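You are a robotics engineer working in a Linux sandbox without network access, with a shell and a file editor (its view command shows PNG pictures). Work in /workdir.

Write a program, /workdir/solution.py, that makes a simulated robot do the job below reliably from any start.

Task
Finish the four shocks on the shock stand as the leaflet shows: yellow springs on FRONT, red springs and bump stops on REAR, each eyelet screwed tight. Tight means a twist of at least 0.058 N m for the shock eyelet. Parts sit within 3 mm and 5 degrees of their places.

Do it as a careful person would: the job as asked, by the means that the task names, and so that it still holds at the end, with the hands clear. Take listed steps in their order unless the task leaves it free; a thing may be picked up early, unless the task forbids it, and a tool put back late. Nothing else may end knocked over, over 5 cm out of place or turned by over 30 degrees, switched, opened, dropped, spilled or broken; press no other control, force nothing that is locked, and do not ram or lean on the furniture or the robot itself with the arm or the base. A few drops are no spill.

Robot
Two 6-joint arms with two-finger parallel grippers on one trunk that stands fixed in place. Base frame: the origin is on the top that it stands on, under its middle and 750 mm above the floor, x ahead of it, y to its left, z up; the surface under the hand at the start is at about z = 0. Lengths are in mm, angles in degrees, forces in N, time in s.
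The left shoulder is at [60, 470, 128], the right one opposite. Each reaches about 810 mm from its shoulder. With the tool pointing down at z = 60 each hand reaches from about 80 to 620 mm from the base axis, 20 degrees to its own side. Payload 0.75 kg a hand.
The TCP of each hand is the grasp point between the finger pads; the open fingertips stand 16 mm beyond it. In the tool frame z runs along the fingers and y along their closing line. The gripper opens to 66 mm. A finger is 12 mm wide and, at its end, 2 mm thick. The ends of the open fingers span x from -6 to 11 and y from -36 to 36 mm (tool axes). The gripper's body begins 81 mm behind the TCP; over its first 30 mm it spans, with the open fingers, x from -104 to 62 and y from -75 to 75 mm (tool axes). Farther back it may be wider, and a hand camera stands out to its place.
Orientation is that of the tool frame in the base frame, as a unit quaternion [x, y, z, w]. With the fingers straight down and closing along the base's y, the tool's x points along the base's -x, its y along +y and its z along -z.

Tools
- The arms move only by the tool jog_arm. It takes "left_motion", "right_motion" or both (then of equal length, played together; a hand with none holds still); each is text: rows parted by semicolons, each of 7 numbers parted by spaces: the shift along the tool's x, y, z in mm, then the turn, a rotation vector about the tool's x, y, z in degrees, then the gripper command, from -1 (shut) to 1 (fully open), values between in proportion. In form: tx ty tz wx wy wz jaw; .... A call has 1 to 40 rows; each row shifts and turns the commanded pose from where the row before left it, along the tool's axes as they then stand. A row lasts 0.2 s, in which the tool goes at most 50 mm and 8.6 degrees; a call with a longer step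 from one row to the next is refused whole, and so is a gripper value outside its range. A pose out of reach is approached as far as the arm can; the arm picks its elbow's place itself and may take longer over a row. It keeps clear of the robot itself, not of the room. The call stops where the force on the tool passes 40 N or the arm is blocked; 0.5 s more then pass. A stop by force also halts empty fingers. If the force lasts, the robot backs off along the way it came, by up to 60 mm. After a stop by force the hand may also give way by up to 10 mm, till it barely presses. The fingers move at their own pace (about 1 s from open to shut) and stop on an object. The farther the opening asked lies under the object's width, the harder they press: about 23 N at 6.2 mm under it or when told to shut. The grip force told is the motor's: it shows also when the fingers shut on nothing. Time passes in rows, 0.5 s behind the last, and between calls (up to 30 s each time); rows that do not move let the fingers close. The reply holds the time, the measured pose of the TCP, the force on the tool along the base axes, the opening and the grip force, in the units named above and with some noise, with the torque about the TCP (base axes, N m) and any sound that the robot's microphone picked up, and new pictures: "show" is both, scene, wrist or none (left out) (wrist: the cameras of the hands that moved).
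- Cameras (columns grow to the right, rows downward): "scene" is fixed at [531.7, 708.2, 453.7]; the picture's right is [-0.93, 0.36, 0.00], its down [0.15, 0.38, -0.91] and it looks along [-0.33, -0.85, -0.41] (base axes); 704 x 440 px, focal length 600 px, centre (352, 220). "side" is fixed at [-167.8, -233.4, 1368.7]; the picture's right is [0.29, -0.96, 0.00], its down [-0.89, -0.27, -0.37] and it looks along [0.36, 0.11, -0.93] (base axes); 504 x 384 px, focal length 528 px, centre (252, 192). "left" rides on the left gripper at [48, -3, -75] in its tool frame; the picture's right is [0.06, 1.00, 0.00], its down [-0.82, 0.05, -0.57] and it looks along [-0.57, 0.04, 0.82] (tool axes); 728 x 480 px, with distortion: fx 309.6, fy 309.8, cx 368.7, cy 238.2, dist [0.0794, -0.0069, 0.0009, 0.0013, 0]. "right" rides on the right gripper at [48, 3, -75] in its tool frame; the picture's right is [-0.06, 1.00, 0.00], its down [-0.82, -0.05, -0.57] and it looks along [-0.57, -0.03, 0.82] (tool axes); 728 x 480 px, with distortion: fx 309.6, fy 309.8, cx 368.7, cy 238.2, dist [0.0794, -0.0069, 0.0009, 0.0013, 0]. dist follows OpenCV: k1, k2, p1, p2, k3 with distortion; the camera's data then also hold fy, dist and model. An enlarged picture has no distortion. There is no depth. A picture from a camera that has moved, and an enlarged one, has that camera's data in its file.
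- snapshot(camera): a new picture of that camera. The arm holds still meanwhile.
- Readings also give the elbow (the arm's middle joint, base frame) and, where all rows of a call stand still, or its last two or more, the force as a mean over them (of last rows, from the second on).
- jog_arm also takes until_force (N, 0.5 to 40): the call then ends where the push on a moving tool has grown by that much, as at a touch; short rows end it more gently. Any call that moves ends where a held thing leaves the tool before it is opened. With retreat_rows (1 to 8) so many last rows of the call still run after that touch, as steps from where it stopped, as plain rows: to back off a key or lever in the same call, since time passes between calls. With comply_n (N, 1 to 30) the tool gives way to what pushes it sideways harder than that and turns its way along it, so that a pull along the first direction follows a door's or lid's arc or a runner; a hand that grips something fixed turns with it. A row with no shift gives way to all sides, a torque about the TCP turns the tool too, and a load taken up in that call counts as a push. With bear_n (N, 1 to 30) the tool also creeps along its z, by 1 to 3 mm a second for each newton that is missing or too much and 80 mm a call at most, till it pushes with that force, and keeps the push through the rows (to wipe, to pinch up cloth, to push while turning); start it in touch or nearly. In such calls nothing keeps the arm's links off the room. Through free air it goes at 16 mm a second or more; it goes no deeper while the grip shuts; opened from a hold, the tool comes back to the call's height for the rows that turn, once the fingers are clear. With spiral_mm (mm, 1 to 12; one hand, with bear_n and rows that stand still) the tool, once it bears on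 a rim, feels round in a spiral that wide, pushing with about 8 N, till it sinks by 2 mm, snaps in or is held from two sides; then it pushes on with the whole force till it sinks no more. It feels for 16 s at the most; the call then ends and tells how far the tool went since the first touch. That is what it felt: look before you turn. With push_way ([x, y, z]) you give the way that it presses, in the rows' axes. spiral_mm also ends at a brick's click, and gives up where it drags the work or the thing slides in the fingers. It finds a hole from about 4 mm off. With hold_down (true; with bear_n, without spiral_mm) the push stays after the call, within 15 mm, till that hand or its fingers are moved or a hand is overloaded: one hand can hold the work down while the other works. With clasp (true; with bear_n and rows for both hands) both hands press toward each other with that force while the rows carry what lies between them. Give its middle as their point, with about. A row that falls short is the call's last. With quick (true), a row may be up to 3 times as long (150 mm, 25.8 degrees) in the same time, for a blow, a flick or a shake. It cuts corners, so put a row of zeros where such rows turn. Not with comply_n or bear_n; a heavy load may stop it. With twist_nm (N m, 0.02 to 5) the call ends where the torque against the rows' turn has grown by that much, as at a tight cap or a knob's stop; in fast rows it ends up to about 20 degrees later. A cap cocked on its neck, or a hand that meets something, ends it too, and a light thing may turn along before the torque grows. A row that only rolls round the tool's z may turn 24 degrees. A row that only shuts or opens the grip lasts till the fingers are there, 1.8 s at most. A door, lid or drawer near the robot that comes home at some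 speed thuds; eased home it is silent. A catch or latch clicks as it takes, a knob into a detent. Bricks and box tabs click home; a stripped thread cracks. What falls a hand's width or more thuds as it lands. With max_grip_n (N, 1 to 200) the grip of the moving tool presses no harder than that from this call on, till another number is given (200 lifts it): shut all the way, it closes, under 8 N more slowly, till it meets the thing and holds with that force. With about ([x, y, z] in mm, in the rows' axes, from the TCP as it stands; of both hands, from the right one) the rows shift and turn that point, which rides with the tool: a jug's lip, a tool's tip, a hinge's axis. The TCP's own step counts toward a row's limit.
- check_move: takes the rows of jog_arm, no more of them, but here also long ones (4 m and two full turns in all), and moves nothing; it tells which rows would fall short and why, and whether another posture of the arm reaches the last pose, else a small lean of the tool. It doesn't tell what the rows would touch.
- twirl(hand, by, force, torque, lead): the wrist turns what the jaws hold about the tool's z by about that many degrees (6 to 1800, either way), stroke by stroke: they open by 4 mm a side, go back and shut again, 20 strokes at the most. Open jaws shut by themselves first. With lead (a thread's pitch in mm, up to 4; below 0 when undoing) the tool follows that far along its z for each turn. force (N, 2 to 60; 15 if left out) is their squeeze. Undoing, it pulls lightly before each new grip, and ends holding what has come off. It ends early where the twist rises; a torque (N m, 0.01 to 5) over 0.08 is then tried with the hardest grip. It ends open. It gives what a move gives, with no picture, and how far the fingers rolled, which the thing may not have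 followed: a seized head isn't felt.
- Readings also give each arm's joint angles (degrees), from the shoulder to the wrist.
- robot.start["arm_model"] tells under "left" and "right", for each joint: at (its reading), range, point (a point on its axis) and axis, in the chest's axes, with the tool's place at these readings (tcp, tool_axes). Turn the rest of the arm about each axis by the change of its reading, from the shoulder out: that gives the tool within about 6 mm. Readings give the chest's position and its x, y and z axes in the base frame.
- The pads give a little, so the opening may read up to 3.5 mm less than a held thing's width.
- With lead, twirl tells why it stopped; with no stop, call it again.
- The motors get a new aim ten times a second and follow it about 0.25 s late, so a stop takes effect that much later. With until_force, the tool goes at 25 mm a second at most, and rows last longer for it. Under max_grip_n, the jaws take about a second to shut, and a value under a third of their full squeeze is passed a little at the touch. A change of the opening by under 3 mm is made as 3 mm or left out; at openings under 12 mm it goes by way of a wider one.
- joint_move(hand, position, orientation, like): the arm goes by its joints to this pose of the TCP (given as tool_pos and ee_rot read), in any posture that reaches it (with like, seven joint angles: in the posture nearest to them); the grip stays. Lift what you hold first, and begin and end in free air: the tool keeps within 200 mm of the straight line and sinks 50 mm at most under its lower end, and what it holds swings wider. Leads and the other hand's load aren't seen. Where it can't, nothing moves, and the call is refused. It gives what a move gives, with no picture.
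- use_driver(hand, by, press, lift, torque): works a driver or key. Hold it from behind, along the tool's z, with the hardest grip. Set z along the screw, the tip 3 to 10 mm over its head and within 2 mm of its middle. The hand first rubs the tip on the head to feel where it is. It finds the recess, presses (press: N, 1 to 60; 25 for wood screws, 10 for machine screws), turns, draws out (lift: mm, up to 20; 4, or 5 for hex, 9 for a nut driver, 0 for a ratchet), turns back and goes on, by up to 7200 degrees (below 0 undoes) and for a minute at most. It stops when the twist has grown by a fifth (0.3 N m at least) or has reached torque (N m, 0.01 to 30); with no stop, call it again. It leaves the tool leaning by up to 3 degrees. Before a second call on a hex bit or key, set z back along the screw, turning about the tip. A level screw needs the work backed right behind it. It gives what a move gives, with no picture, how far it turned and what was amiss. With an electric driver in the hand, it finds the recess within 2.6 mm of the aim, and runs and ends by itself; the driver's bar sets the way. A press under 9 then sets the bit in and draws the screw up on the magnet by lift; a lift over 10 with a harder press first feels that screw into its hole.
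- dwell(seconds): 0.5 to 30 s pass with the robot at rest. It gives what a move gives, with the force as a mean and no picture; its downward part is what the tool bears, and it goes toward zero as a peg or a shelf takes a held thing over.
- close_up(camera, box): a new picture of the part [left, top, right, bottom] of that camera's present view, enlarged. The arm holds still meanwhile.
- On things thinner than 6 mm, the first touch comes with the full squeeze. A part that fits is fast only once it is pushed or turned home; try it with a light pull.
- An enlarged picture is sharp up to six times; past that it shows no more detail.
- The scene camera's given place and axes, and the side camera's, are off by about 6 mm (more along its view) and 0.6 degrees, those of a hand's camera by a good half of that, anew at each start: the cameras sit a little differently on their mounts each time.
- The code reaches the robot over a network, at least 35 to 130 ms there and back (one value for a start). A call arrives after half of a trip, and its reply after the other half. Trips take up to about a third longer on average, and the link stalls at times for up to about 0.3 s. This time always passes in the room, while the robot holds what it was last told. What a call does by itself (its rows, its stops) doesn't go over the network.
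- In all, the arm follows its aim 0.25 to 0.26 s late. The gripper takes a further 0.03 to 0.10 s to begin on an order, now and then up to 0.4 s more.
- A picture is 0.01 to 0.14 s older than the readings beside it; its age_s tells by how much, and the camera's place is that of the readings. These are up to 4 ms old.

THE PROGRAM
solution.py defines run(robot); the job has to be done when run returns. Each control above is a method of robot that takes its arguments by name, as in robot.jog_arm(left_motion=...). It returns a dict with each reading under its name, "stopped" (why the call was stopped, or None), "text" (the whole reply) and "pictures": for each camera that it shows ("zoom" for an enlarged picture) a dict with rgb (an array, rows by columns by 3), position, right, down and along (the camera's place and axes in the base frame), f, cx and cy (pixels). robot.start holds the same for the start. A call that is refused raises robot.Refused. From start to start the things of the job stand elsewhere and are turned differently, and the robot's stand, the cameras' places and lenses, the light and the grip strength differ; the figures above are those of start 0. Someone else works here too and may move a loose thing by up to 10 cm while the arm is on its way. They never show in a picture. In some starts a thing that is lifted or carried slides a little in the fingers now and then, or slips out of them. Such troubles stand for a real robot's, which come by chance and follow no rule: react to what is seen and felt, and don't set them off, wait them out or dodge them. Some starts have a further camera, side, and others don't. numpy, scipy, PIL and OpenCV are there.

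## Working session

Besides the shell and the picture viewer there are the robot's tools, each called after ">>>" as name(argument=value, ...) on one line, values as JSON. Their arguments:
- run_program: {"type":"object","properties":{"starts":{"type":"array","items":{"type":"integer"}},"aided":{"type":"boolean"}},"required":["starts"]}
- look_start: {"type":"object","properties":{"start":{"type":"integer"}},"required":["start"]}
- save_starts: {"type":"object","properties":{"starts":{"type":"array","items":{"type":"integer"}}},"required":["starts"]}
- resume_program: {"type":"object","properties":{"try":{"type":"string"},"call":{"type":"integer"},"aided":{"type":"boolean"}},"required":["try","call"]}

Start 0 reads:
clock: 0.0
left_tool_pos: [279.4, 73.7, 285.4]
left_ee_rot: [0.004, 1.0, 0.01, -0.005]
left_ft_force: [-0.5, 0.1, -0.2]
left_torque: [-0.03, -0.01, -0.02]
left_finger_gap: 65.9
left_grasp_force: 0.1
left_joint angles: [61.0, 24.3, 0.0, 44.5, 0.0, 112.5, 60.6]
left_elbow: [146.0, 313.9, 377.2]
right_tool_pos: [318.0, -154.8, 237.2]
right_ee_rot: [-0.002, 1.0, -0.008, -0.006]
right_ft_force: [-0.4, -0.5, -0.3]
right_torque: [0.01, 0.02, 0.01]
right_finger_gap: 65.9
right_grasp_force: 0.1
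right_joint angles: [50.7, 10.3, 0.0, 75.0, 0.0, 95.8, 50.4]
right_elbow: [130.9, -383.1, 413.0]
chest position: [-0.0, 0.1, 127.9]
chest axes: [[1.0, 0.0, 0.0], [0.0, 1.0, 0.0], [0.0, 0.0, 1.0]]
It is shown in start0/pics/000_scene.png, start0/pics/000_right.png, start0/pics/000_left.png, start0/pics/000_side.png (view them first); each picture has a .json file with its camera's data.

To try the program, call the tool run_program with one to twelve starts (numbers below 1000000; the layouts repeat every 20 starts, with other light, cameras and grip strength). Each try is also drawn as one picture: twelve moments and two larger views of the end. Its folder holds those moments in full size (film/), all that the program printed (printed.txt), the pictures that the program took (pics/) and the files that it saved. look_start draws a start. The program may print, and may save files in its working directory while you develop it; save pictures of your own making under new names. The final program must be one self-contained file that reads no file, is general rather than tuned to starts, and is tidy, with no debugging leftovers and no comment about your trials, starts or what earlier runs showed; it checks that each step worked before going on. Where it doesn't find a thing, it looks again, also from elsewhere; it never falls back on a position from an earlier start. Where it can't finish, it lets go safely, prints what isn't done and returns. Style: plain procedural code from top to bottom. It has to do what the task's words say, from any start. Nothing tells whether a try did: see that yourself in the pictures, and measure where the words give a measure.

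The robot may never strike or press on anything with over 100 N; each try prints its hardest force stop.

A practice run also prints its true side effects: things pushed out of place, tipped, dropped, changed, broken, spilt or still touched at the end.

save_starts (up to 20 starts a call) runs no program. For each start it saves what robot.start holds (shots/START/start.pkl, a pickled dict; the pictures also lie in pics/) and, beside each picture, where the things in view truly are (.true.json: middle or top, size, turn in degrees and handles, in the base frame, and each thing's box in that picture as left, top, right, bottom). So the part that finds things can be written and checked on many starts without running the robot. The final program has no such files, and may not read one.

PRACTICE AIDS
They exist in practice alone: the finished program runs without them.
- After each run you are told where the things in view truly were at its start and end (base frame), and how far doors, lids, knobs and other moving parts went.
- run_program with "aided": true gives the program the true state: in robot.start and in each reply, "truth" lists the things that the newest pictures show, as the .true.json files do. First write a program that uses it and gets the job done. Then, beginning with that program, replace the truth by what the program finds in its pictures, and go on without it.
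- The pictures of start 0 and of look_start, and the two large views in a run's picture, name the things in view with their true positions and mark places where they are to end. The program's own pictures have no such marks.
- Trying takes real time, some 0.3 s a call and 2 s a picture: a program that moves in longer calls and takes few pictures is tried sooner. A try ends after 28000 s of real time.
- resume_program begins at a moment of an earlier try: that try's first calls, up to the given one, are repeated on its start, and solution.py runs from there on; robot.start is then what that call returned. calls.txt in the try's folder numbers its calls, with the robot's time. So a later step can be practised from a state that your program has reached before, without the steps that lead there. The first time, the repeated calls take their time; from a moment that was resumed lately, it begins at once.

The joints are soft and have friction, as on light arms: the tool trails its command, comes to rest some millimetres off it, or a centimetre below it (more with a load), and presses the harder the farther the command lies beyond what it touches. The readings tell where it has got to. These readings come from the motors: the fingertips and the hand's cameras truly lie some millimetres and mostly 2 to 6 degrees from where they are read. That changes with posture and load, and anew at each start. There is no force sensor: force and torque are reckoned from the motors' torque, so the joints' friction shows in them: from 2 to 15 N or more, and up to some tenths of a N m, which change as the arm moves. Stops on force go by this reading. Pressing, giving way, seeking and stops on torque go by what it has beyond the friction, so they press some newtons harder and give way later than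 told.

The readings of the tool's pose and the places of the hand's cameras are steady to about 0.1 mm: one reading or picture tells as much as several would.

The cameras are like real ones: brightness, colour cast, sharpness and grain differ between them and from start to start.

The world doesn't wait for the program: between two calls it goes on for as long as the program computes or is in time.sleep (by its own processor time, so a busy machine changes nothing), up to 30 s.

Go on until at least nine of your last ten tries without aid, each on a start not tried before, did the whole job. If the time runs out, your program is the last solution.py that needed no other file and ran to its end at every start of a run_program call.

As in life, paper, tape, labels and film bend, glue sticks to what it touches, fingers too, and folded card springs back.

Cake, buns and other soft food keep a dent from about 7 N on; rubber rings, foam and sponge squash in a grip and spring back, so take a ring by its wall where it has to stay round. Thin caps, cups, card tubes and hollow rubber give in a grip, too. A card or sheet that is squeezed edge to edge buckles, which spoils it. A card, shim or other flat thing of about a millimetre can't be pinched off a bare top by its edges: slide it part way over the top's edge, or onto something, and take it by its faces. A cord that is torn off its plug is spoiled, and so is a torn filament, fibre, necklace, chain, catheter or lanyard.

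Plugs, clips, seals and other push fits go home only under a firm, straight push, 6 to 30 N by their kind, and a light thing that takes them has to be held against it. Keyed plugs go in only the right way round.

```bash
cd /workdir; ls -laR . | head -60; nproc; python3 -c "import sys; print(sys.version)"; python3 -c "import cv2, scipy, numpy; print(cv2.__version__, scipy.__version__, numpy.__version__)"
```

```text
.:
total 16
drwxr-xr-x  4 agent agent 4096 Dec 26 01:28 .
drwxr-xr-x 22 root  root  4096 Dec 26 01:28 ..
drwxr-xr-x  2 agent agent 4096 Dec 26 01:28 pics
drwxr-xr-x  3 agent agent 4096 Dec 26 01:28 start0

./pics:
total 8
drwxr-xr-x 2 agent agent 4096 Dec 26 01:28 .
drwxr-xr-x 4 agent agent 4096 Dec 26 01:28 ..

./start0:
total 12
drwxr-xr-x 3 agent agent 4096 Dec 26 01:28 .
drwxr-xr-x 4 agent agent 4096 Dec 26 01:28 ..
drwxr-xr-x 2 agent agent 4096 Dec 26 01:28 pics

./start0/pics:
total 1768
drwxr-xr-x 2 agent agent   4096 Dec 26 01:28 .
drwxr-xr-x 3 agent agent   4096 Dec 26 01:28 ..
-rw-r--r-- 1 agent agent    270 Jan  1  1970 000_left.json
-rw-r--r-- 1 agent agent 499119 Jan  1  1970 000_left.png
-rw-r--r-- 1 agent agent    275 Jan  1  1970 000_right.json
-rw-r--r-- 1 agent agent 478383 Jan  1  1970 000_right.png
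-rw-r--r-- 1 agent agent    191 Jan  1  1970 000_scene.json
-rw-r--r-- 1 agent agent 491035 Jan  1  1970 000_scene.png
-rw-r--r-- 1 agent agent    197 Jan  1  1970 000_side.json
-rw-r--r-- 1 agent agent 312913 Jan  1  1970 000_side.png
2
3.13.15 (main, Aug  5 2026, 12:25:43) [GCC 15.3.0]
4.12.0 1.16.1 2.3.5
```

View /workdir/start0/pics/000_scene.png

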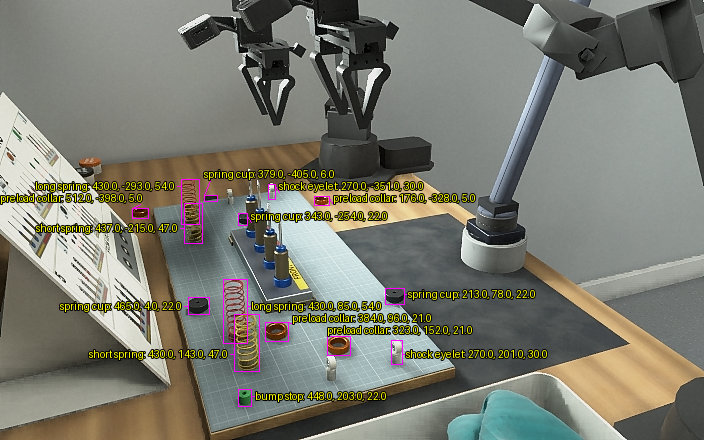

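View /workdir/start0/pics/000_right.png

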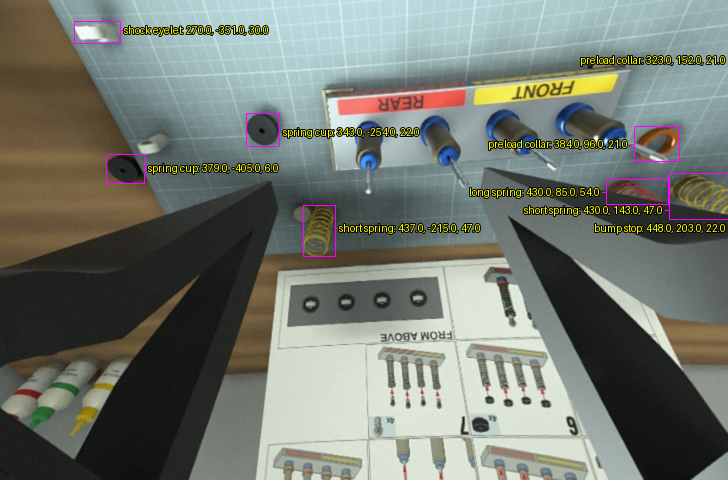

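View /workdir/start0/pics/000_left.png

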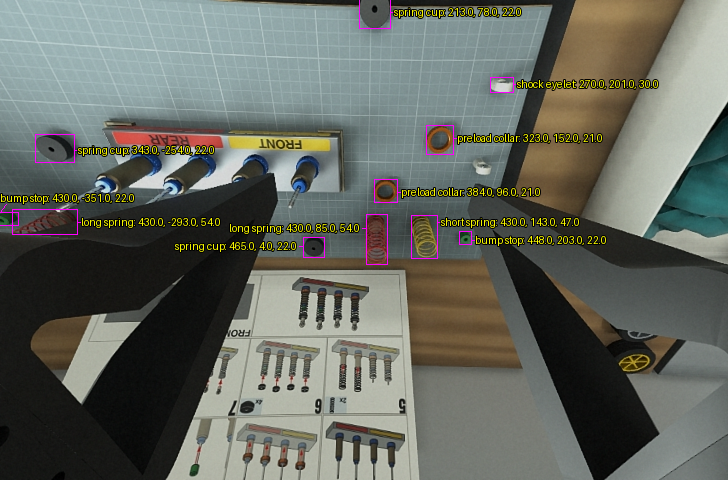

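View /workdir/start0/pics/000_side.png

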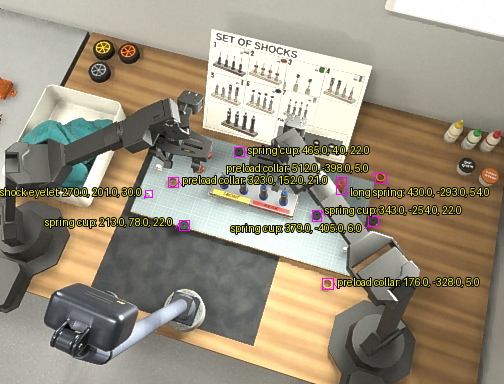

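>>> save_starts(starts=[0,1,2,3,4,5,6,7,8,9,10,11,12,13,14,15,16,17,18,19])

```text
shots/0: start.pkl, pics/000_scene.true.json, pics/000_right.true.json, pics/000_left.true.json, pics/000_side.true.json
shots/1: start.pkl, pics/000_scene.true.json, pics/000_right.true.json, pics/000_left.true.json, pics/000_side.true.json
shots/2: start.pkl, pics/000_scene.true.json, pics/000_right.true.json, pics/000_left.true.json, pics/000_side.true.json
shots/3: start.pkl, pics/000_scene.true.json, pics/000_right.true.json, pics/000_left.true.json, pics/000_side.true.json
shots/4: start.pkl, pics/000_scene.true.json, pics/000_right.true.json, pics/000_left.true.json, pics/000_side.true.json
shots/5: start.pkl, pics/000_scene.true.json, pics/000_right.true.json, pics/000_left.true.json, pics/000_side.true.json
shots/6: start.pkl, pics/000_scene.true.json, pics/000_right.true.json, pics/000_left.true.json, pics/000_side.true.json
shots/7: start.pkl, pics/000_scene.true.json, pics/000_right.true.json, pics/000_left.true.json, pics/000_side.true.json
shots/8: start.pkl, pics/000_scene.true.json, pics/000_right.true.json, pics/000_left.true.json, pics/000_side.true.json
shots/9: start.pkl, pics/000_scene.true.json, pics/000_right.true.json, pics/000_left.true.json, pics/000_side.true.json
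shots/10: start.pkl, pics/000_scene.true.json, pics/000_right.true.json, pics/000_left.true.json, pics/000_side.true.json
shots/11: start.pkl, pics/000_scene.true.json, pics/000_right.true.json, pics/000_left.true.json, pics/000_side.true.json
shots/12: start.pkl, pics/000_scene.true.json, pics/000_right.true.json, pics/000_left.true.json, pics/000_side.true.json
shots/13: start.pkl, pics/000_scene.true.json, pics/000_right.true.json, pics/000_left.true.json, pics/000_side.true.json
shots/14: start.pkl, pics/000_scene.true.json, pics/000_right.true.json, pics/000_left.true.json, pics/000_side.true.json
shots/15: start.pkl, pics/000_scene.true.json, pics/000_right.true.json, pics/000_left.true.json, pics/000_side.true.json
shots/16: start.pkl, pics/000_scene.true.json, pics/000_right.true.json, pics/000_left.true.json, pics/000_side.true.json
shots/17: start.pkl, pics/000_scene.true.json, pics/000_right.true.json, pics/000_left.true.json, pics/000_side.true.json
shots/18: start.pkl, pics/000_scene.true.json, pics/000_right.true.json, pics/000_left.true.json, pics/000_side.true.json
shots/19: start.pkl, pics/000_scene.true.json, pics/000_right.true.json, pics/000_left.true.json, pics/000_side.true.json
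```

```bash
cd /workdir; cat start0/pics/*.json; ls shots/0 shots/0/pics; cat shots/0/pics/*scene*.true.json
```

```text
{"position": [231.8, 69.7, 360.3], "right": [-0.0538, 0.9984, 0.0202], "down": [0.8231, 0.033, 0.567], "along": [0.5654, 0.0471, -0.8235], "f": 309.6, "cx": 368.7, "cy": 238.2, "fy": 309.8, "dist": [0.0794, -0.0069, 0.0009, 0.0013, 0], "model": "radial", "age_s": 0.049}{"position": [270.6, -150.1, 312.2], "right": [0.0553, 0.9983, -0.0166], "down": [0.824, -0.0362, 0.5655], "along": [0.5639, -0.0449, -0.8246], "f": 309.6, "cx": 368.7, "cy": 238.2, "fy": 309.8, "dist": [0.0794, -0.0069, 0.0009, 0.0013, 0], "model": "radial", "age_s": 0.028}{"position": [531.7, 708.2, 453.7], "right": [-0.9312, 0.3644, 0.0], "down": [0.1487, 0.38, -0.913], "along": [-0.3327, -0.8502, -0.408], "f": 600.0, "cx": 352.0, "cy": 220.0, "age_s": 0.049}{"position": [-167.8, -233.4, 1368.7], "right": [0.2924, -0.9563, 0.0], "down": [-0.887, -0.2712, -0.3736], "along": [0.3573, 0.1092, -0.9276], "f": 527.5, "cx": 252.0, "cy": 192.0, "age_s": 0.037}shots/0:
pics
start.pkl

shots/0/pics:
000_left.json
000_left.png
000_left.true.json
000_right.json
000_right.png
000_right.true.json
000_scene.json
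000_scene.png
000_scene.true.json
000_side.json
000_side.png
000_side.true.json
{"time_s": 0.0, "things": [{"name": "preload collar", "centre": [323.0, 152.0, 21.0], "size": [27.0, 27.0, 9.0], "yaw": -65.0, "tilt": 0, "foot_top_z": [16.0, 25.0], "box": [327, 336, 350, 355]}, {"name": "short spring", "centre": [430.0, 143.0, 47.0], "size": [24.0, 24.0, 62.0], "yaw": -90.0, "tilt": 0, "foot_top_z": [16.0, 78.0], "box": [234, 314, 259, 371]}, {"name": "spring cup", "centre": [465.0, 4.0, 22.0], "size": [26.0, 25.0, 12.0], "yaw": -97.0, "tilt": 0, "foot_top_z": [16.0, 29.0], "box": [188, 297, 209, 314]}, {"name": "preload collar", "centre": [512.0, -398.0, 5.0], "size": [27.0, 27.0, 9.0], "yaw": 167.0, "tilt": 0, "foot_top_z": [0.0, 9.0], "box": [132, 208, 148, 218]}, {"name": "short spring", "centre": [437.0, -215.0, 47.0], "size": [24.0, 24.0, 62.0], "yaw": -131.0, "tilt": 0, "foot_top_z": [16.0, 78.0], "box": [184, 203, 202, 243]}, {"name": "spring cup", "centre": [379.0, -405.0, 6.0], "size": [26.0, 25.0, 12.0], "yaw": 147.0, "tilt": 0, "foot_top_z": [0.0, 13.0], "box": [204, 195, 217, 201]}, {"name": "preload collar", "centre": [384.0, 96.0, 21.0], "size": [27.0, 27.0, 9.0], "yaw": -44.0, "tilt": 0, "foot_top_z": [16.0, 25.0], "box": [265, 322, 288, 341]}, {"name": "long spring", "centre": [430.0, 85.0, 54.0], "size": [24.0, 24.0, 76.0], "yaw": -90.0, "tilt": 0, "foot_top_z": [16.0, 92.0], "box": [223, 279, 247, 343]}, {"name": "spring cup", "centre": [213.0, 78.0, 22.0], "size": [26.0, 25.0, 12.0], "yaw": -136.0, "tilt": 0, "foot_top_z": [16.0, 29.0], "box": [385, 288, 404, 304]}, {"name": "bump stop", "centre": [448.0, 203.0, 22.0], "size": [13.0, 13.0, 12.0], "yaw": -176.0, "tilt": 0, "foot_top_z": [16.0, 28.0], "box": [238, 389, 251, 406]}, {"name": "preload collar",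 "centre": [176.0, -328.0, 5.0], "size": [27.0, 27.0, 9.0], "yaw": -117.0, "tilt": 0, "foot_top_z": [0.0, 9.0], "box": [314, 196, 329, 205]}, {"name": "long spring", "centre": [430.0, -293.0, 54.0], "size": [24.0, 24.0, 76.0], "yaw": -90.0, "tilt": 0, "foot_top_z": [16.0, 92.0], "box": [181, 179, 199, 224]}, {"name": "spring cup", "centre": [343.0, -254.0, 22.0], "size": [26.0, 25.0, 12.0], "yaw": 84.0, "tilt": 0, "foot_top_z": [16.0, 29.0], "box": [238, 213, 247, 225]}, {"name": "bump stop", "centre": [430.0, -351.0, 22.0], "size": [13.0, 13.0, 12.0], "yaw": -90.0, "tilt": 0, "foot_top_z": [16.0, 28.0]}, {"name": "shock eyelet", "centre": [270.0, 201.0, 30.0], "size": [15.0, 11.0, 28.0], "yaw": -90.0, "tilt": 0, "foot_top_z": [16.0, 45.0], "box": [391, 340, 402, 364]}, {"name": "shock eyelet", "centre": [270.0, -351.0, 30.0], "size": [15.0, 11.0, 28.0], "yaw": -90.0, "tilt": 0, "foot_top_z": [16.0, 45.0], "box": [268, 184, 275, 199]}]}
```

```bash
cd /workdir; python3 -c "
import pickle, json
d=pickle.load(open('shots/0/start.pkl','rb'))
for k,v in d.items():
    if k=='pictures':
        for c,p in v.items(): print(c,{a:(b if a!='rgb' else b.shape) for a,b in p.items()})
    else: print(k, repr(v))
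import glob
for s in range(20):
    T={}
    for f in glob.glob(f'shots/{s}/pics/*.true.json'):
        for t in json.load(open(f))['things']:
            T[(t['name'],tuple(t['centre']))]=t
    print(s,len(T))
    if s<3:
      for k in sorted(T): print('   ',{a:b for a,b in T[k].items() if a!='box'})
"
```

```text
stopped None
text 'clock: 0.0\nleft_tool_pos: [279.4, 73.7, 285.4]\nleft_ee_rot: [0.004, 1.0, 0.01, -0.005]\nleft_ft_force: [-0.5, 0.1, -0.2]\nleft_torque: [-0.03, -0.01, -0.02]\nleft_finger_gap: 65.9\nleft_grasp_force: 0.1\nleft_joint angles: [61.0, 24.3, 0.0, 44.5, 0.0, 112.5, 60.6]\nleft_elbow: [146.0, 313.9, 377.2]\nright_tool_pos: [318.0, -154.8, 237.2]\nright_ee_rot: [-0.002, 1.0, -0.008, -0.006]\nright_ft_force: [-0.4, -0.5, -0.3]\nright_torque: [0.01, 0.02, 0.01]\nright_finger_gap: 65.9\nright_grasp_force: 0.1\nright_joint angles: [50.7, 10.3, 0.0, 75.0, 0.0, 95.8, 50.4]\nright_elbow: [130.9, -383.1, 413.0]\nchest position: [-0.0, 0.1, 127.9]\nchest axes: [[1.0, 0.0, 0.0], [0.0, 1.0, 0.0], [0.0, 0.0, 1.0]]'
clock 0.0
left_tool_pos [279.4, 73.7, 285.4]
left_ee_rot [0.004, 1.0, 0.01, -0.005]
left_ft_force [-0.5, 0.1, -0.2]
left_torque [-0.03, -0.01, -0.02]
left_finger_gap 65.9
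left_grasp_force 0.1
left_joint angles [61.0, 24.3, 0.0, 44.5, 0.0, 112.5, 60.6]
left_elbow [146.0, 313.9, 377.2]
right_tool_pos [318.0, -154.8, 237.2]
right_ee_rot [-0.002, 1.0, -0.008, -0.006]
right_ft_force [-0.4, -0.5, -0.3]
right_torque [0.01, 0.02, 0.01]
right_finger_gap 65.9
right_grasp_force 0.1
right_joint angles [50.7, 10.3, 0.0, 75.0, 0.0, 95.8, 50.4]
right_elbow [130.9, -383.1, 413.0]
chest position [-0.0, 0.1, 127.9]
chest axes [[1.0, 0.0, 0.0], [0.0, 1.0, 0.0], [0.0, 0.0, 1.0]]
scene {'position': array([531.7, 708.2, 453.7]), 'right': array([-0.9312,  0.3644,  0.    ]), 'down': array([ 0.1487,  0.38  , -0.913 ]), 'along': array([-0.3327, -0.8502, -0.408 ]), 'f': 600.0, 'cx': 352.0, 'cy': 220.0, 'age_s': 0.049, 'rgb': (440, 704, 3)}
right {'position': array([ 270.6, -150.1,  312.2]), 'right': array([ 0.0553,  0.9983, -0.0166]), 'down': array([ 0.824 , -0.0362,  0.5655]), 'along': array([ 0.5639, -0.0449, -0.8246]), 'f': 309.6, 'cx': 368.7, 'cy': 238.2, 'fy': 309.8, 'dist': array([ 0.0794, -0.0069,  0.0009,  0.0013,  0.    ]), 'model': 'radial', 'age_s': 0.028, 'rgb': (480, 728, 3)}
left {'position': array([231.8,  69.7, 360.3]), 'right': array([-0.0538,  0.9984,  0.0202]), 'down': array([0.8231, 0.033 , 0.567 ]), 'along': array([ 0.5654,  0.0471, -0.8235]), 'f': 309.6, 'cx': 368.7, 'cy': 238.2, 'fy': 309.8, 'dist': array([ 0.0794, -0.0069,  0.0009,  0.0013,  0.    ]), 'model': 'radial', 'age_s': 0.049, 'rgb': (480, 728, 3)}
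side {'position': array([-167.8, -233.4, 1368.7]), 'right': array([ 0.2924, -0.9563,  0.    ]), 'down': array([-0.887 , -0.2712, -0.3736]), 'along': array([ 0.3573,  0.1092, -0.9276]), 'f': 527.5, 'cx': 252.0, 'cy': 192.0, 'age_s': 0.037, 'rgb': (384, 504, 3)}
arm_model {'left': {'at': [61.01, 24.33, 0.0, 44.53, 0.04, 112.48, 60.62], 'range': [[-175.0, 175.0], [-104.0, 70.0], [0.0, 0.0], [2.0, 178.0], [-175.0, 175.0], [-105.0, 126.0], [-175.0, 175.0]], 'point': [[60.0, 470.0, -48.0], [60.0, 470.0, 0.0], [60.0, 470.0, 0.0], [146.2, 314.4, 248.9], [236.6, 151.2, 321.0], [281.8, 69.6, 357.0], [280.5, 71.8, 252.3]], 'axis': [[0.0, 0.0, -1.0], [0.8747, 0.4846, 0.0], [0.0, 0.0, 0.0], [0.8747, 0.4846, 0.0], [-0.452, 0.8159, -0.3606], [0.8749, 0.4843, -0.0007], [0.012, -0.0201, 0.9997]], 'slides': [False, False, False, False, False, False, False], 'tcp': [279.5, 73.7, 157.3], 'tool_axes': [[-0.9999, 0.0062, 0.0113], [0.0064, 0.9998, 0.0201], [-0.0112, 0.0201, -0.9997]]}, 'right': {'at': [50.71, 10.32, 0.0, 75.01, 0.03, 95.84, 50.44], 'range': [[-175.0, 175.0], [-104.0, 70.0], [0.0, 0.0], [2.0, 178.0], [-175.0, 175.0], [-105.0, 126.0], [-175.0, 175.0]], 'point': [[60.0, -470.0, -48.0], [60.0, -470.0, 0.0], [60.0, -470.0, 0.0], [131.1, -383.1, 284.5], [257.4, -228.8, 300.8], [320.5, -151.6, 308.9], [319.1, -153.3, 204.2]], 'axis': [[0.0, 0.0, 1.0], [-0.7739, 0.6332, 0.0], [0.0, 0.0, 0.0], [-0.7739, 0.6332, 0.0], [0.6311, 0.7714, 0.0814], [-0.774, 0.6332, 0.0005], [-0.0133, -0.0154, -0.9998]], 'slides': [False, False, False, False, False, False, False], 'tcp': [317.9, -154.7, 109.2], 'tool_axes': [[-0.9999, -0.0038, 0.0126], [-0.004, 0.9999, -0.0154], [-0.0125, -0.0154, -0.9998]]}}
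0 16
    {'name': 'bump stop', 'centre': [430.0, -351.0, 22.0], 'size': [13.0, 13.0, 12.0], 'yaw': -90.0, 'tilt': 0, 'foot_top_z': [16.0, 28.0]}
    {'name': 'bump stop', 'centre': [448.0, 203.0, 22.0], 'size': [13.0, 13.0, 12.0], 'yaw': -176.0, 'tilt': 0, 'foot_top_z': [16.0, 28.0]}
    {'name': 'long spring', 'centre': [430.0, -293.0, 54.0], 'size': [24.0, 24.0, 76.0], 'yaw': -90.0, 'tilt': 0, 'foot_top_z': [16.0, 92.0]}
    {'name': 'long spring', 'centre': [430.0, 85.0, 54.0], 'size': [24.0, 24.0, 76.0], 'yaw': -90.0, 'tilt': 0, 'foot_top_z': [16.0, 92.0]}
    {'name': 'preload collar', 'centre': [176.0, -328.0, 5.0], 'size': [27.0, 27.0, 9.0], 'yaw': -117.0, 'tilt': 0, 'foot_top_z': [0.0, 9.0]}
    {'name': 'preload collar', 'centre': [323.0, 152.0, 21.0], 'size': [27.0, 27.0, 9.0], 'yaw': -65.0, 'tilt': 0, 'foot_top_z': [16.0, 25.0]}
    {'name': 'preload collar', 'centre': [384.0, 96.0, 21.0], 'size': [27.0, 27.0, 9.0], 'yaw': -44.0, 'tilt': 0, 'foot_top_z': [16.0, 25.0]}
    {'name': 'preload collar', 'centre': [512.0, -398.0, 5.0], 'size': [27.0, 27.0, 9.0], 'yaw': 167.0, 'tilt': 0, 'foot_top_z': [0.0, 9.0]}
    {'name': 'shock eyelet', 'centre': [270.0, -351.0, 30.0], 'size': [15.0, 11.0, 28.0], 'yaw': -90.0, 'tilt': 0, 'foot_top_z': [16.0, 45.0]}
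    {'name': 'shock eyelet', 'centre': [270.0, 201.0, 30.0], 'size': [15.0, 11.0, 28.0], 'yaw': -90.0, 'tilt': 0, 'foot_top_z': [16.0, 45.0]}
    {'name': 'short spring', 'centre': [430.0, 143.0, 47.0], 'size': [24.0, 24.0, 62.0], 'yaw': -90.0, 'tilt': 0, 'foot_top_z': [16.0, 78.0]}
    {'name': 'short spring', 'centre': [437.0, -215.0, 47.0], 'size': [24.0, 24.0, 62.0], 'yaw': -131.0, 'tilt': 0, 'foot_top_z': [16.0, 78.0]}
    {'name': 'spring cup', 'centre': [213.0, 78.0, 22.0], 'size': [26.0, 25.0, 12.0], 'yaw': -136.0, 'tilt': 0, 'foot_top_z': [16.0, 29.0]}
    {'name': 'spring cup', 'centre': [343.0, -254.0, 22.0], 'size': [26.0, 25.0, 12.0], 'yaw': 84.0, 'tilt': 0, 'foot_top_z': [16.0, 29.0]}
    {'name': 'spring cup', 'centre': [379.0, -405.0, 6.0], 'size': [26.0, 25.0, 12.0], 'yaw': 147.0, 'tilt': 0, 'foot_top_z': [0.0, 13.0]}
    {'name': 'spring cup', 'centre': [465.0, 4.0, 22.0], 'size': [26.0, 25.0, 12.0], 'yaw': -97.0, 'tilt': 0, 'foot_top_z': [16.0, 29.0]}
1 16
    {'name': 'bump stop', 'centre': [430.0, -251.0, 22.0], 'size': [13.0, 13.0, 12.0], 'yaw': -90.0, 'tilt': 0, 'foot_top_z': [16.0, 28.0]}
    {'name': 'bump stop', 'centre': [430.0, 301.0, 22.0], 'size': [13.0, 13.0, 12.0], 'yaw': -90.0, 'tilt': 0, 'foot_top_z': [16.0, 28.0]}
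    {'name': 'long spring', 'centre': [408.0, 190.0, 54.0], 'size': [24.0, 24.0, 76.0], 'yaw': -179.0, 'tilt': 0, 'foot_top_z': [16.0, 92.0]}
    {'name': 'long spring', 'centre': [415.0, -176.0, 54.0], 'size': [24.0, 24.0, 76.0], 'yaw': 122.0, 'tilt': 0, 'foot_top_z': [16.0, 92.0]}
    {'name': 'preload collar', 'centre': [207.0, -300.0, 5.0], 'size': [27.0, 27.0, 9.0], 'yaw': -68.0, 'tilt': 0, 'foot_top_z': [0.0, 9.0]}
    {'name': 'preload collar', 'centre': [221.0, 45.0, 21.0], 'size': [27.0, 27.0, 9.0], 'yaw': 100.0, 'tilt': 0, 'foot_top_z': [16.0, 25.0]}
    {'name': 'preload collar', 'centre': [231.0, 224.0, 21.0], 'size': [27.0, 27.0, 9.0], 'yaw': 145.0, 'tilt': 0, 'foot_top_z': [16.0, 25.0]}
    {'name': 'preload collar', 'centre': [286.0, -170.0, 21.0], 'size': [27.0, 27.0, 9.0], 'yaw': 25.0, 'tilt': 0, 'foot_top_z': [16.0, 25.0]}
    {'name': 'shock eyelet', 'centre': [270.0, -251.0, 30.0], 'size': [15.0, 11.0, 28.0], 'yaw': -90.0, 'tilt': 0, 'foot_top_z': [16.0, 45.0]}
    {'name': 'shock eyelet', 'centre': [291.0, 306.0, 21.0], 'size': [15.0, 11.0, 28.0], 'yaw': 30.0, 'tilt': 98, 'foot_top_z': [14.0, 29.0]}
    {'name': 'short spring', 'centre': [430.0, -135.0, 47.0], 'size': [24.0, 24.0, 62.0], 'yaw': -90.0, 'tilt': 0, 'foot_top_z': [16.0, 78.0]}
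    {'name': 'short spring', 'centre': [430.0, 243.0, 47.0], 'size': [24.0, 24.0, 62.0], 'yaw': -90.0, 'tilt': 0, 'foot_top_z': [16.0, 78.0]}
    {'name': 'spring cup', 'centre': [177.0, -112.0, 6.0], 'size': [26.0, 25.0, 12.0], 'yaw': 143.0, 'tilt': 0, 'foot_top_z': [0.0, 13.0]}
    {'name': 'spring cup', 'centre': [237.0, -43.0, 22.0], 'size': [26.0, 25.0, 12.0], 'yaw': -75.0, 'tilt': 0, 'foot_top_z': [16.0, 29.0]}
    {'name': 'spring cup', 'centre': [253.0, 120.0, 22.0], 'size': [26.0, 25.0, 12.0], 'yaw': 106.0, 'tilt': 0, 'foot_top_z': [16.0, 29.0]}
    {'name': 'spring cup', 'centre': [322.0, -282.0, 22.0], 'size': [26.0, 25.0, 12.0], 'yaw': 21.0, 'tilt': 0, 'foot_top_z': [16.0, 29.0]}
2 16
    {'name': 'bump stop', 'centre': [430.0, -351.0, 22.0], 'size': [13.0, 13.0, 12.0], 'yaw': -90.0, 'tilt': 0, 'foot_top_z': [16.0, 28.0]}
    {'name': 'bump stop', 'centre': [430.0, 201.0, 22.0], 'size': [13.0, 13.0, 12.0], 'yaw': -90.0, 'tilt': 0, 'foot_top_z': [16.0, 28.0]}
    {'name': 'long spring', 'centre': [430.0, -293.0, 54.0], 'size': [24.0, 24.0, 76.0], 'yaw': -90.0, 'tilt': 0, 'foot_top_z': [16.0, 92.0]}
    {'name': 'long spring', 'centre': [430.0, 85.0, 54.0], 'size': [24.0, 24.0, 76.0], 'yaw': -90.0, 'tilt': 0, 'foot_top_z': [16.0, 92.0]}
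    {'name': 'preload collar', 'centre': [171.0, 147.0, 5.0], 'size': [27.0, 27.0, 9.0], 'yaw': 130.0, 'tilt': 0, 'foot_top_z': [0.0, 9.0]}
    {'name': 'preload collar', 'centre': [212.0, 250.0, 5.0], 'size': [27.0, 27.0, 9.0], 'yaw': -68.0, 'tilt': 0, 'foot_top_z': [0.0, 9.0]}
    {'name': 'preload collar', 'centre': [242.0, -266.0, 21.0], 'size': [27.0, 27.0, 9.0], 'yaw': -172.0, 'tilt': 0, 'foot_top_z': [16.0, 25.0]}
    {'name': 'preload collar', 'centre': [434.0, -425.0, 5.0], 'size': [27.0, 27.0, 9.0], 'yaw': 14.0, 'tilt': 0, 'foot_top_z': [0.0, 9.0]}
    {'name': 'shock eyelet', 'centre': [270.0, -351.0, 30.0], 'size': [15.0, 11.0, 28.0], 'yaw': -90.0, 'tilt': 0, 'foot_top_z': [16.0, 45.0]}
    {'name': 'shock eyelet', 'centre': [270.0, 201.0, 30.0], 'size': [15.0, 11.0, 28.0], 'yaw': -90.0, 'tilt': 0, 'foot_top_z': [16.0, 45.0]}
    {'name': 'shock eyelet', 'centre': [350.0, 201.0, 30.0], 'size': [15.0, 11.0, 28.0], 'yaw': -90.0, 'tilt': 0, 'foot_top_z': [16.0, 45.0]}
    {'name': 'short spring', 'centre': [417.0, -253.0, 47.0], 'size': [24.0, 24.0, 62.0], 'yaw': 87.0, 'tilt': 0, 'foot_top_z': [16.0, 78.0]}
    {'name': 'short spring', 'centre': [430.0, 143.0, 47.0], 'size': [24.0, 24.0, 62.0], 'yaw': -90.0, 'tilt': 0, 'foot_top_z': [16.0, 78.0]}
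    {'name': 'spring cup', 'centre': [282.0, -174.0, 22.0], 'size': [26.0, 25.0, 12.0], 'yaw': -98.0, 'tilt': 0, 'foot_top_z': [16.0, 29.0]}
    {'name': 'spring cup', 'centre': [323.0, -290.0, 22.0], 'size': [26.0, 25.0, 12.0], 'yaw': 38.0, 'tilt': 0, 'foot_top_z': [16.0, 29.0]}
    {'name': 'spring cup', 'centre': [480.0, 36.0, 22.0], 'size': [26.0, 25.0, 12.0], 'yaw': 87.0, 'tilt': 0, 'foot_top_z': [16.0, 29.0]}
3 16
4 16
5 16
6 16
7 16
8 16
9 16
10 16
11 16
12 16
13 16
14 16
15 16
16 16
17 16
18 16
19 16
```

```bash
cd /workdir; cat > solution.py <<'E'
from PIL import Image
def run(robot):
    print(dir(robot))
    r = robot.close_up(camera="side", box=[200,25,380,165])
    print(r['text'])
    r = robot.close_up(camera="side", box=[205,35,300,100])
    r = robot.close_up(camera="side", box=[285,45,380,110])
    r = robot.close_up(camera="side", box=[205,75,300,140])
    r = robot.close_up(camera="side", box=[285,85,380,150])
    r = robot.close_up(camera="scene", box=[215,165,335,305])
    r = robot.close_up(camera="scene", box=[180,270,410,410])
    r = robot.close_up(camera="right", box=[260,260,600,480])
    r = robot.close_up(camera="left", box=[200,260,420,480])
    r = robot.close_up(camera="left", box=[370,70,530,270])
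    print({k:(v if k!='rgb' else v.shape) for k,v in r['pictures']['zoom'].items()})
E
```

```text
(no output)
```

>>> run_program(starts=[0])

```text
start 0: the program ran to its end; ended at 0 s after 10 calls; force stops 0; side effects: none; picture: runs/002_start0/film.png
truly, at the start (base frame, mm): preload collar middle [323.0, 152.0, 21.0], turned -65.0 degrees; short spring middle [430.0, 143.0, 47.0], turned -90.0 degrees; spring cup middle [465.0, 4.0, 22.0], turned -97.0 degrees; preload collar middle [512.0, -398.0, 5.0], turned 167.0 degrees; short spring middle [437.0, -215.0, 47.0], turned -131.0 degrees; spring cup middle [379.0, -405.0, 6.0], turned 147.0 degrees; preload collar middle [384.0, 96.0, 21.0], turned -44.0 degrees; long spring middle [430.0, 85.0, 54.0], turned -90.0 degrees; spring cup middle [213.0, 78.0, 22.0], turned -136.0 degrees; bump stop middle [448.0, 203.0, 22.0], turned -176.0 degrees; preload collar middle [176.0, -328.0, 5.0], turned -117.0 degrees; long spring middle [430.0, -293.0, 54.0], turned -90.0 degrees; spring cup middle [343.0, -254.0, 22.0], turned 84.0 degrees; bump stop middle [430.0, -351.0, 22.0], turned -90.0 degrees; shock eyelet middle [270.0, 201.0, 30.0], turned -90.0 degrees; shock eyelet middle [270.0, -351.0, 30.0], turned -90.0 degrees
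truly, at the end (base frame, mm): preload collar middle [323.0, 152.0, 21.0], turned -65.0 degrees; short spring middle [430.0, 143.0, 47.0], turned -90.0 degrees; spring cup middle [465.0, 4.0, 22.0], turned -97.0 degrees; preload collar middle [512.0, -398.0, 5.0], turned 167.0 degrees; short spring middle [437.0, -215.0, 47.0], turned -131.0 degrees; spring cup middle [379.0, -405.0, 6.0], turned 147.0 degrees; preload collar middle [384.0, 96.0, 21.0], turned -44.0 degrees; long spring middle [430.0, 85.0, 54.0], turned -90.0 degrees; spring cup middle [213.0, 78.0, 22.0], turned -136.0 degrees; bump stop middle [448.0, 203.0, 22.0], turned -176.0 degrees; preload collar middle [176.0, -328.0, 5.0], turned -117.0 degrees; long spring middle [430.0, -293.0, 54.0], turned -90.0 degrees; spring cup middle [343.0, -254.0, 22.0], turned 84.0 degrees; bump stop middle [430.0, -351.0, 22.0], turned -90.0 degrees; shock eyelet middle [270.0, 201.0, 30.0], turned -90.0 degrees; shock eyelet middle [270.0, -351.0, 30.0], turned -90.0 degrees
['Refused', '__class__', '__delattr__', '__dict__', '__dir__', '__doc__', '__eq__', '__firstlineno__', '__format__', '__ge__', '__getattr__', '__getattribute__', '__getstate__', '__gt__', '__hash__', '__init__', '__init_subclass__', '__le__', '__lt__', '__module__', '__ne__', '__new__', '__reduce__', '__reduce_ex__', '__repr__', '__setattr__', '__sizeof__', '__static_attributes__', '__str__', '__subclasshook__', '__weakref__', '_answer', '_n', 'start']
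2.74 times; it has an f, cx and cy of its own
{'position': array([231.8,  69.6, 360.3]), 'right': array([-0.0535,  0.9984,  0.0195]), 'down': array([0.8232, 0.0332, 0.5668]), 'along': array([ 0.5652,  0.0463, -0.8237]), 'f': 754.7, 'cx': 170.3, 'cy': 401.5, 'age_s': 0.021, 'rgb': (479, 728, 3)}
```

```bash
cd /workdir; ls -R runs/002_start0 | head -80; cat runs/002_start0/calls.txt
```

```text
runs/002_start0:
calls.txt
film
film.png
pics
printed.txt
solution.py

runs/002_start0/film:
00_0s.png
01_0s.png
02_0s.png
03_0s.png
04_0s.png
05_0s.png
06_0s.png
07_0s.png
08_0s.png
09_0s.png
10_0s.png
11_0s.png

runs/002_start0/pics:
000_left.json
000_left.png
000_right.json
000_right.png
000_scene.json
000_scene.png
000_side.json
000_side.png
001_zoom.json
001_zoom.png
002_zoom.json
002_zoom.png
003_zoom.json
003_zoom.png
004_zoom.json
004_zoom.png
005_zoom.json
005_zoom.png
006_zoom.json
006_zoom.png
007_zoom.json
007_zoom.png
008_zoom.json
008_zoom.png
009_zoom.json
009_zoom.png
010_zoom.json
010_zoom.png
1 0.1 s close_up
2 0.1 s close_up
3 0.1 s close_up
4 0.2 s close_up
5 0.2 s close_up
6 0.3 s close_up
7 0.3 s close_up
8 0.4 s close_up
9 0.4 s close_up
10 0.5 s close_up
```

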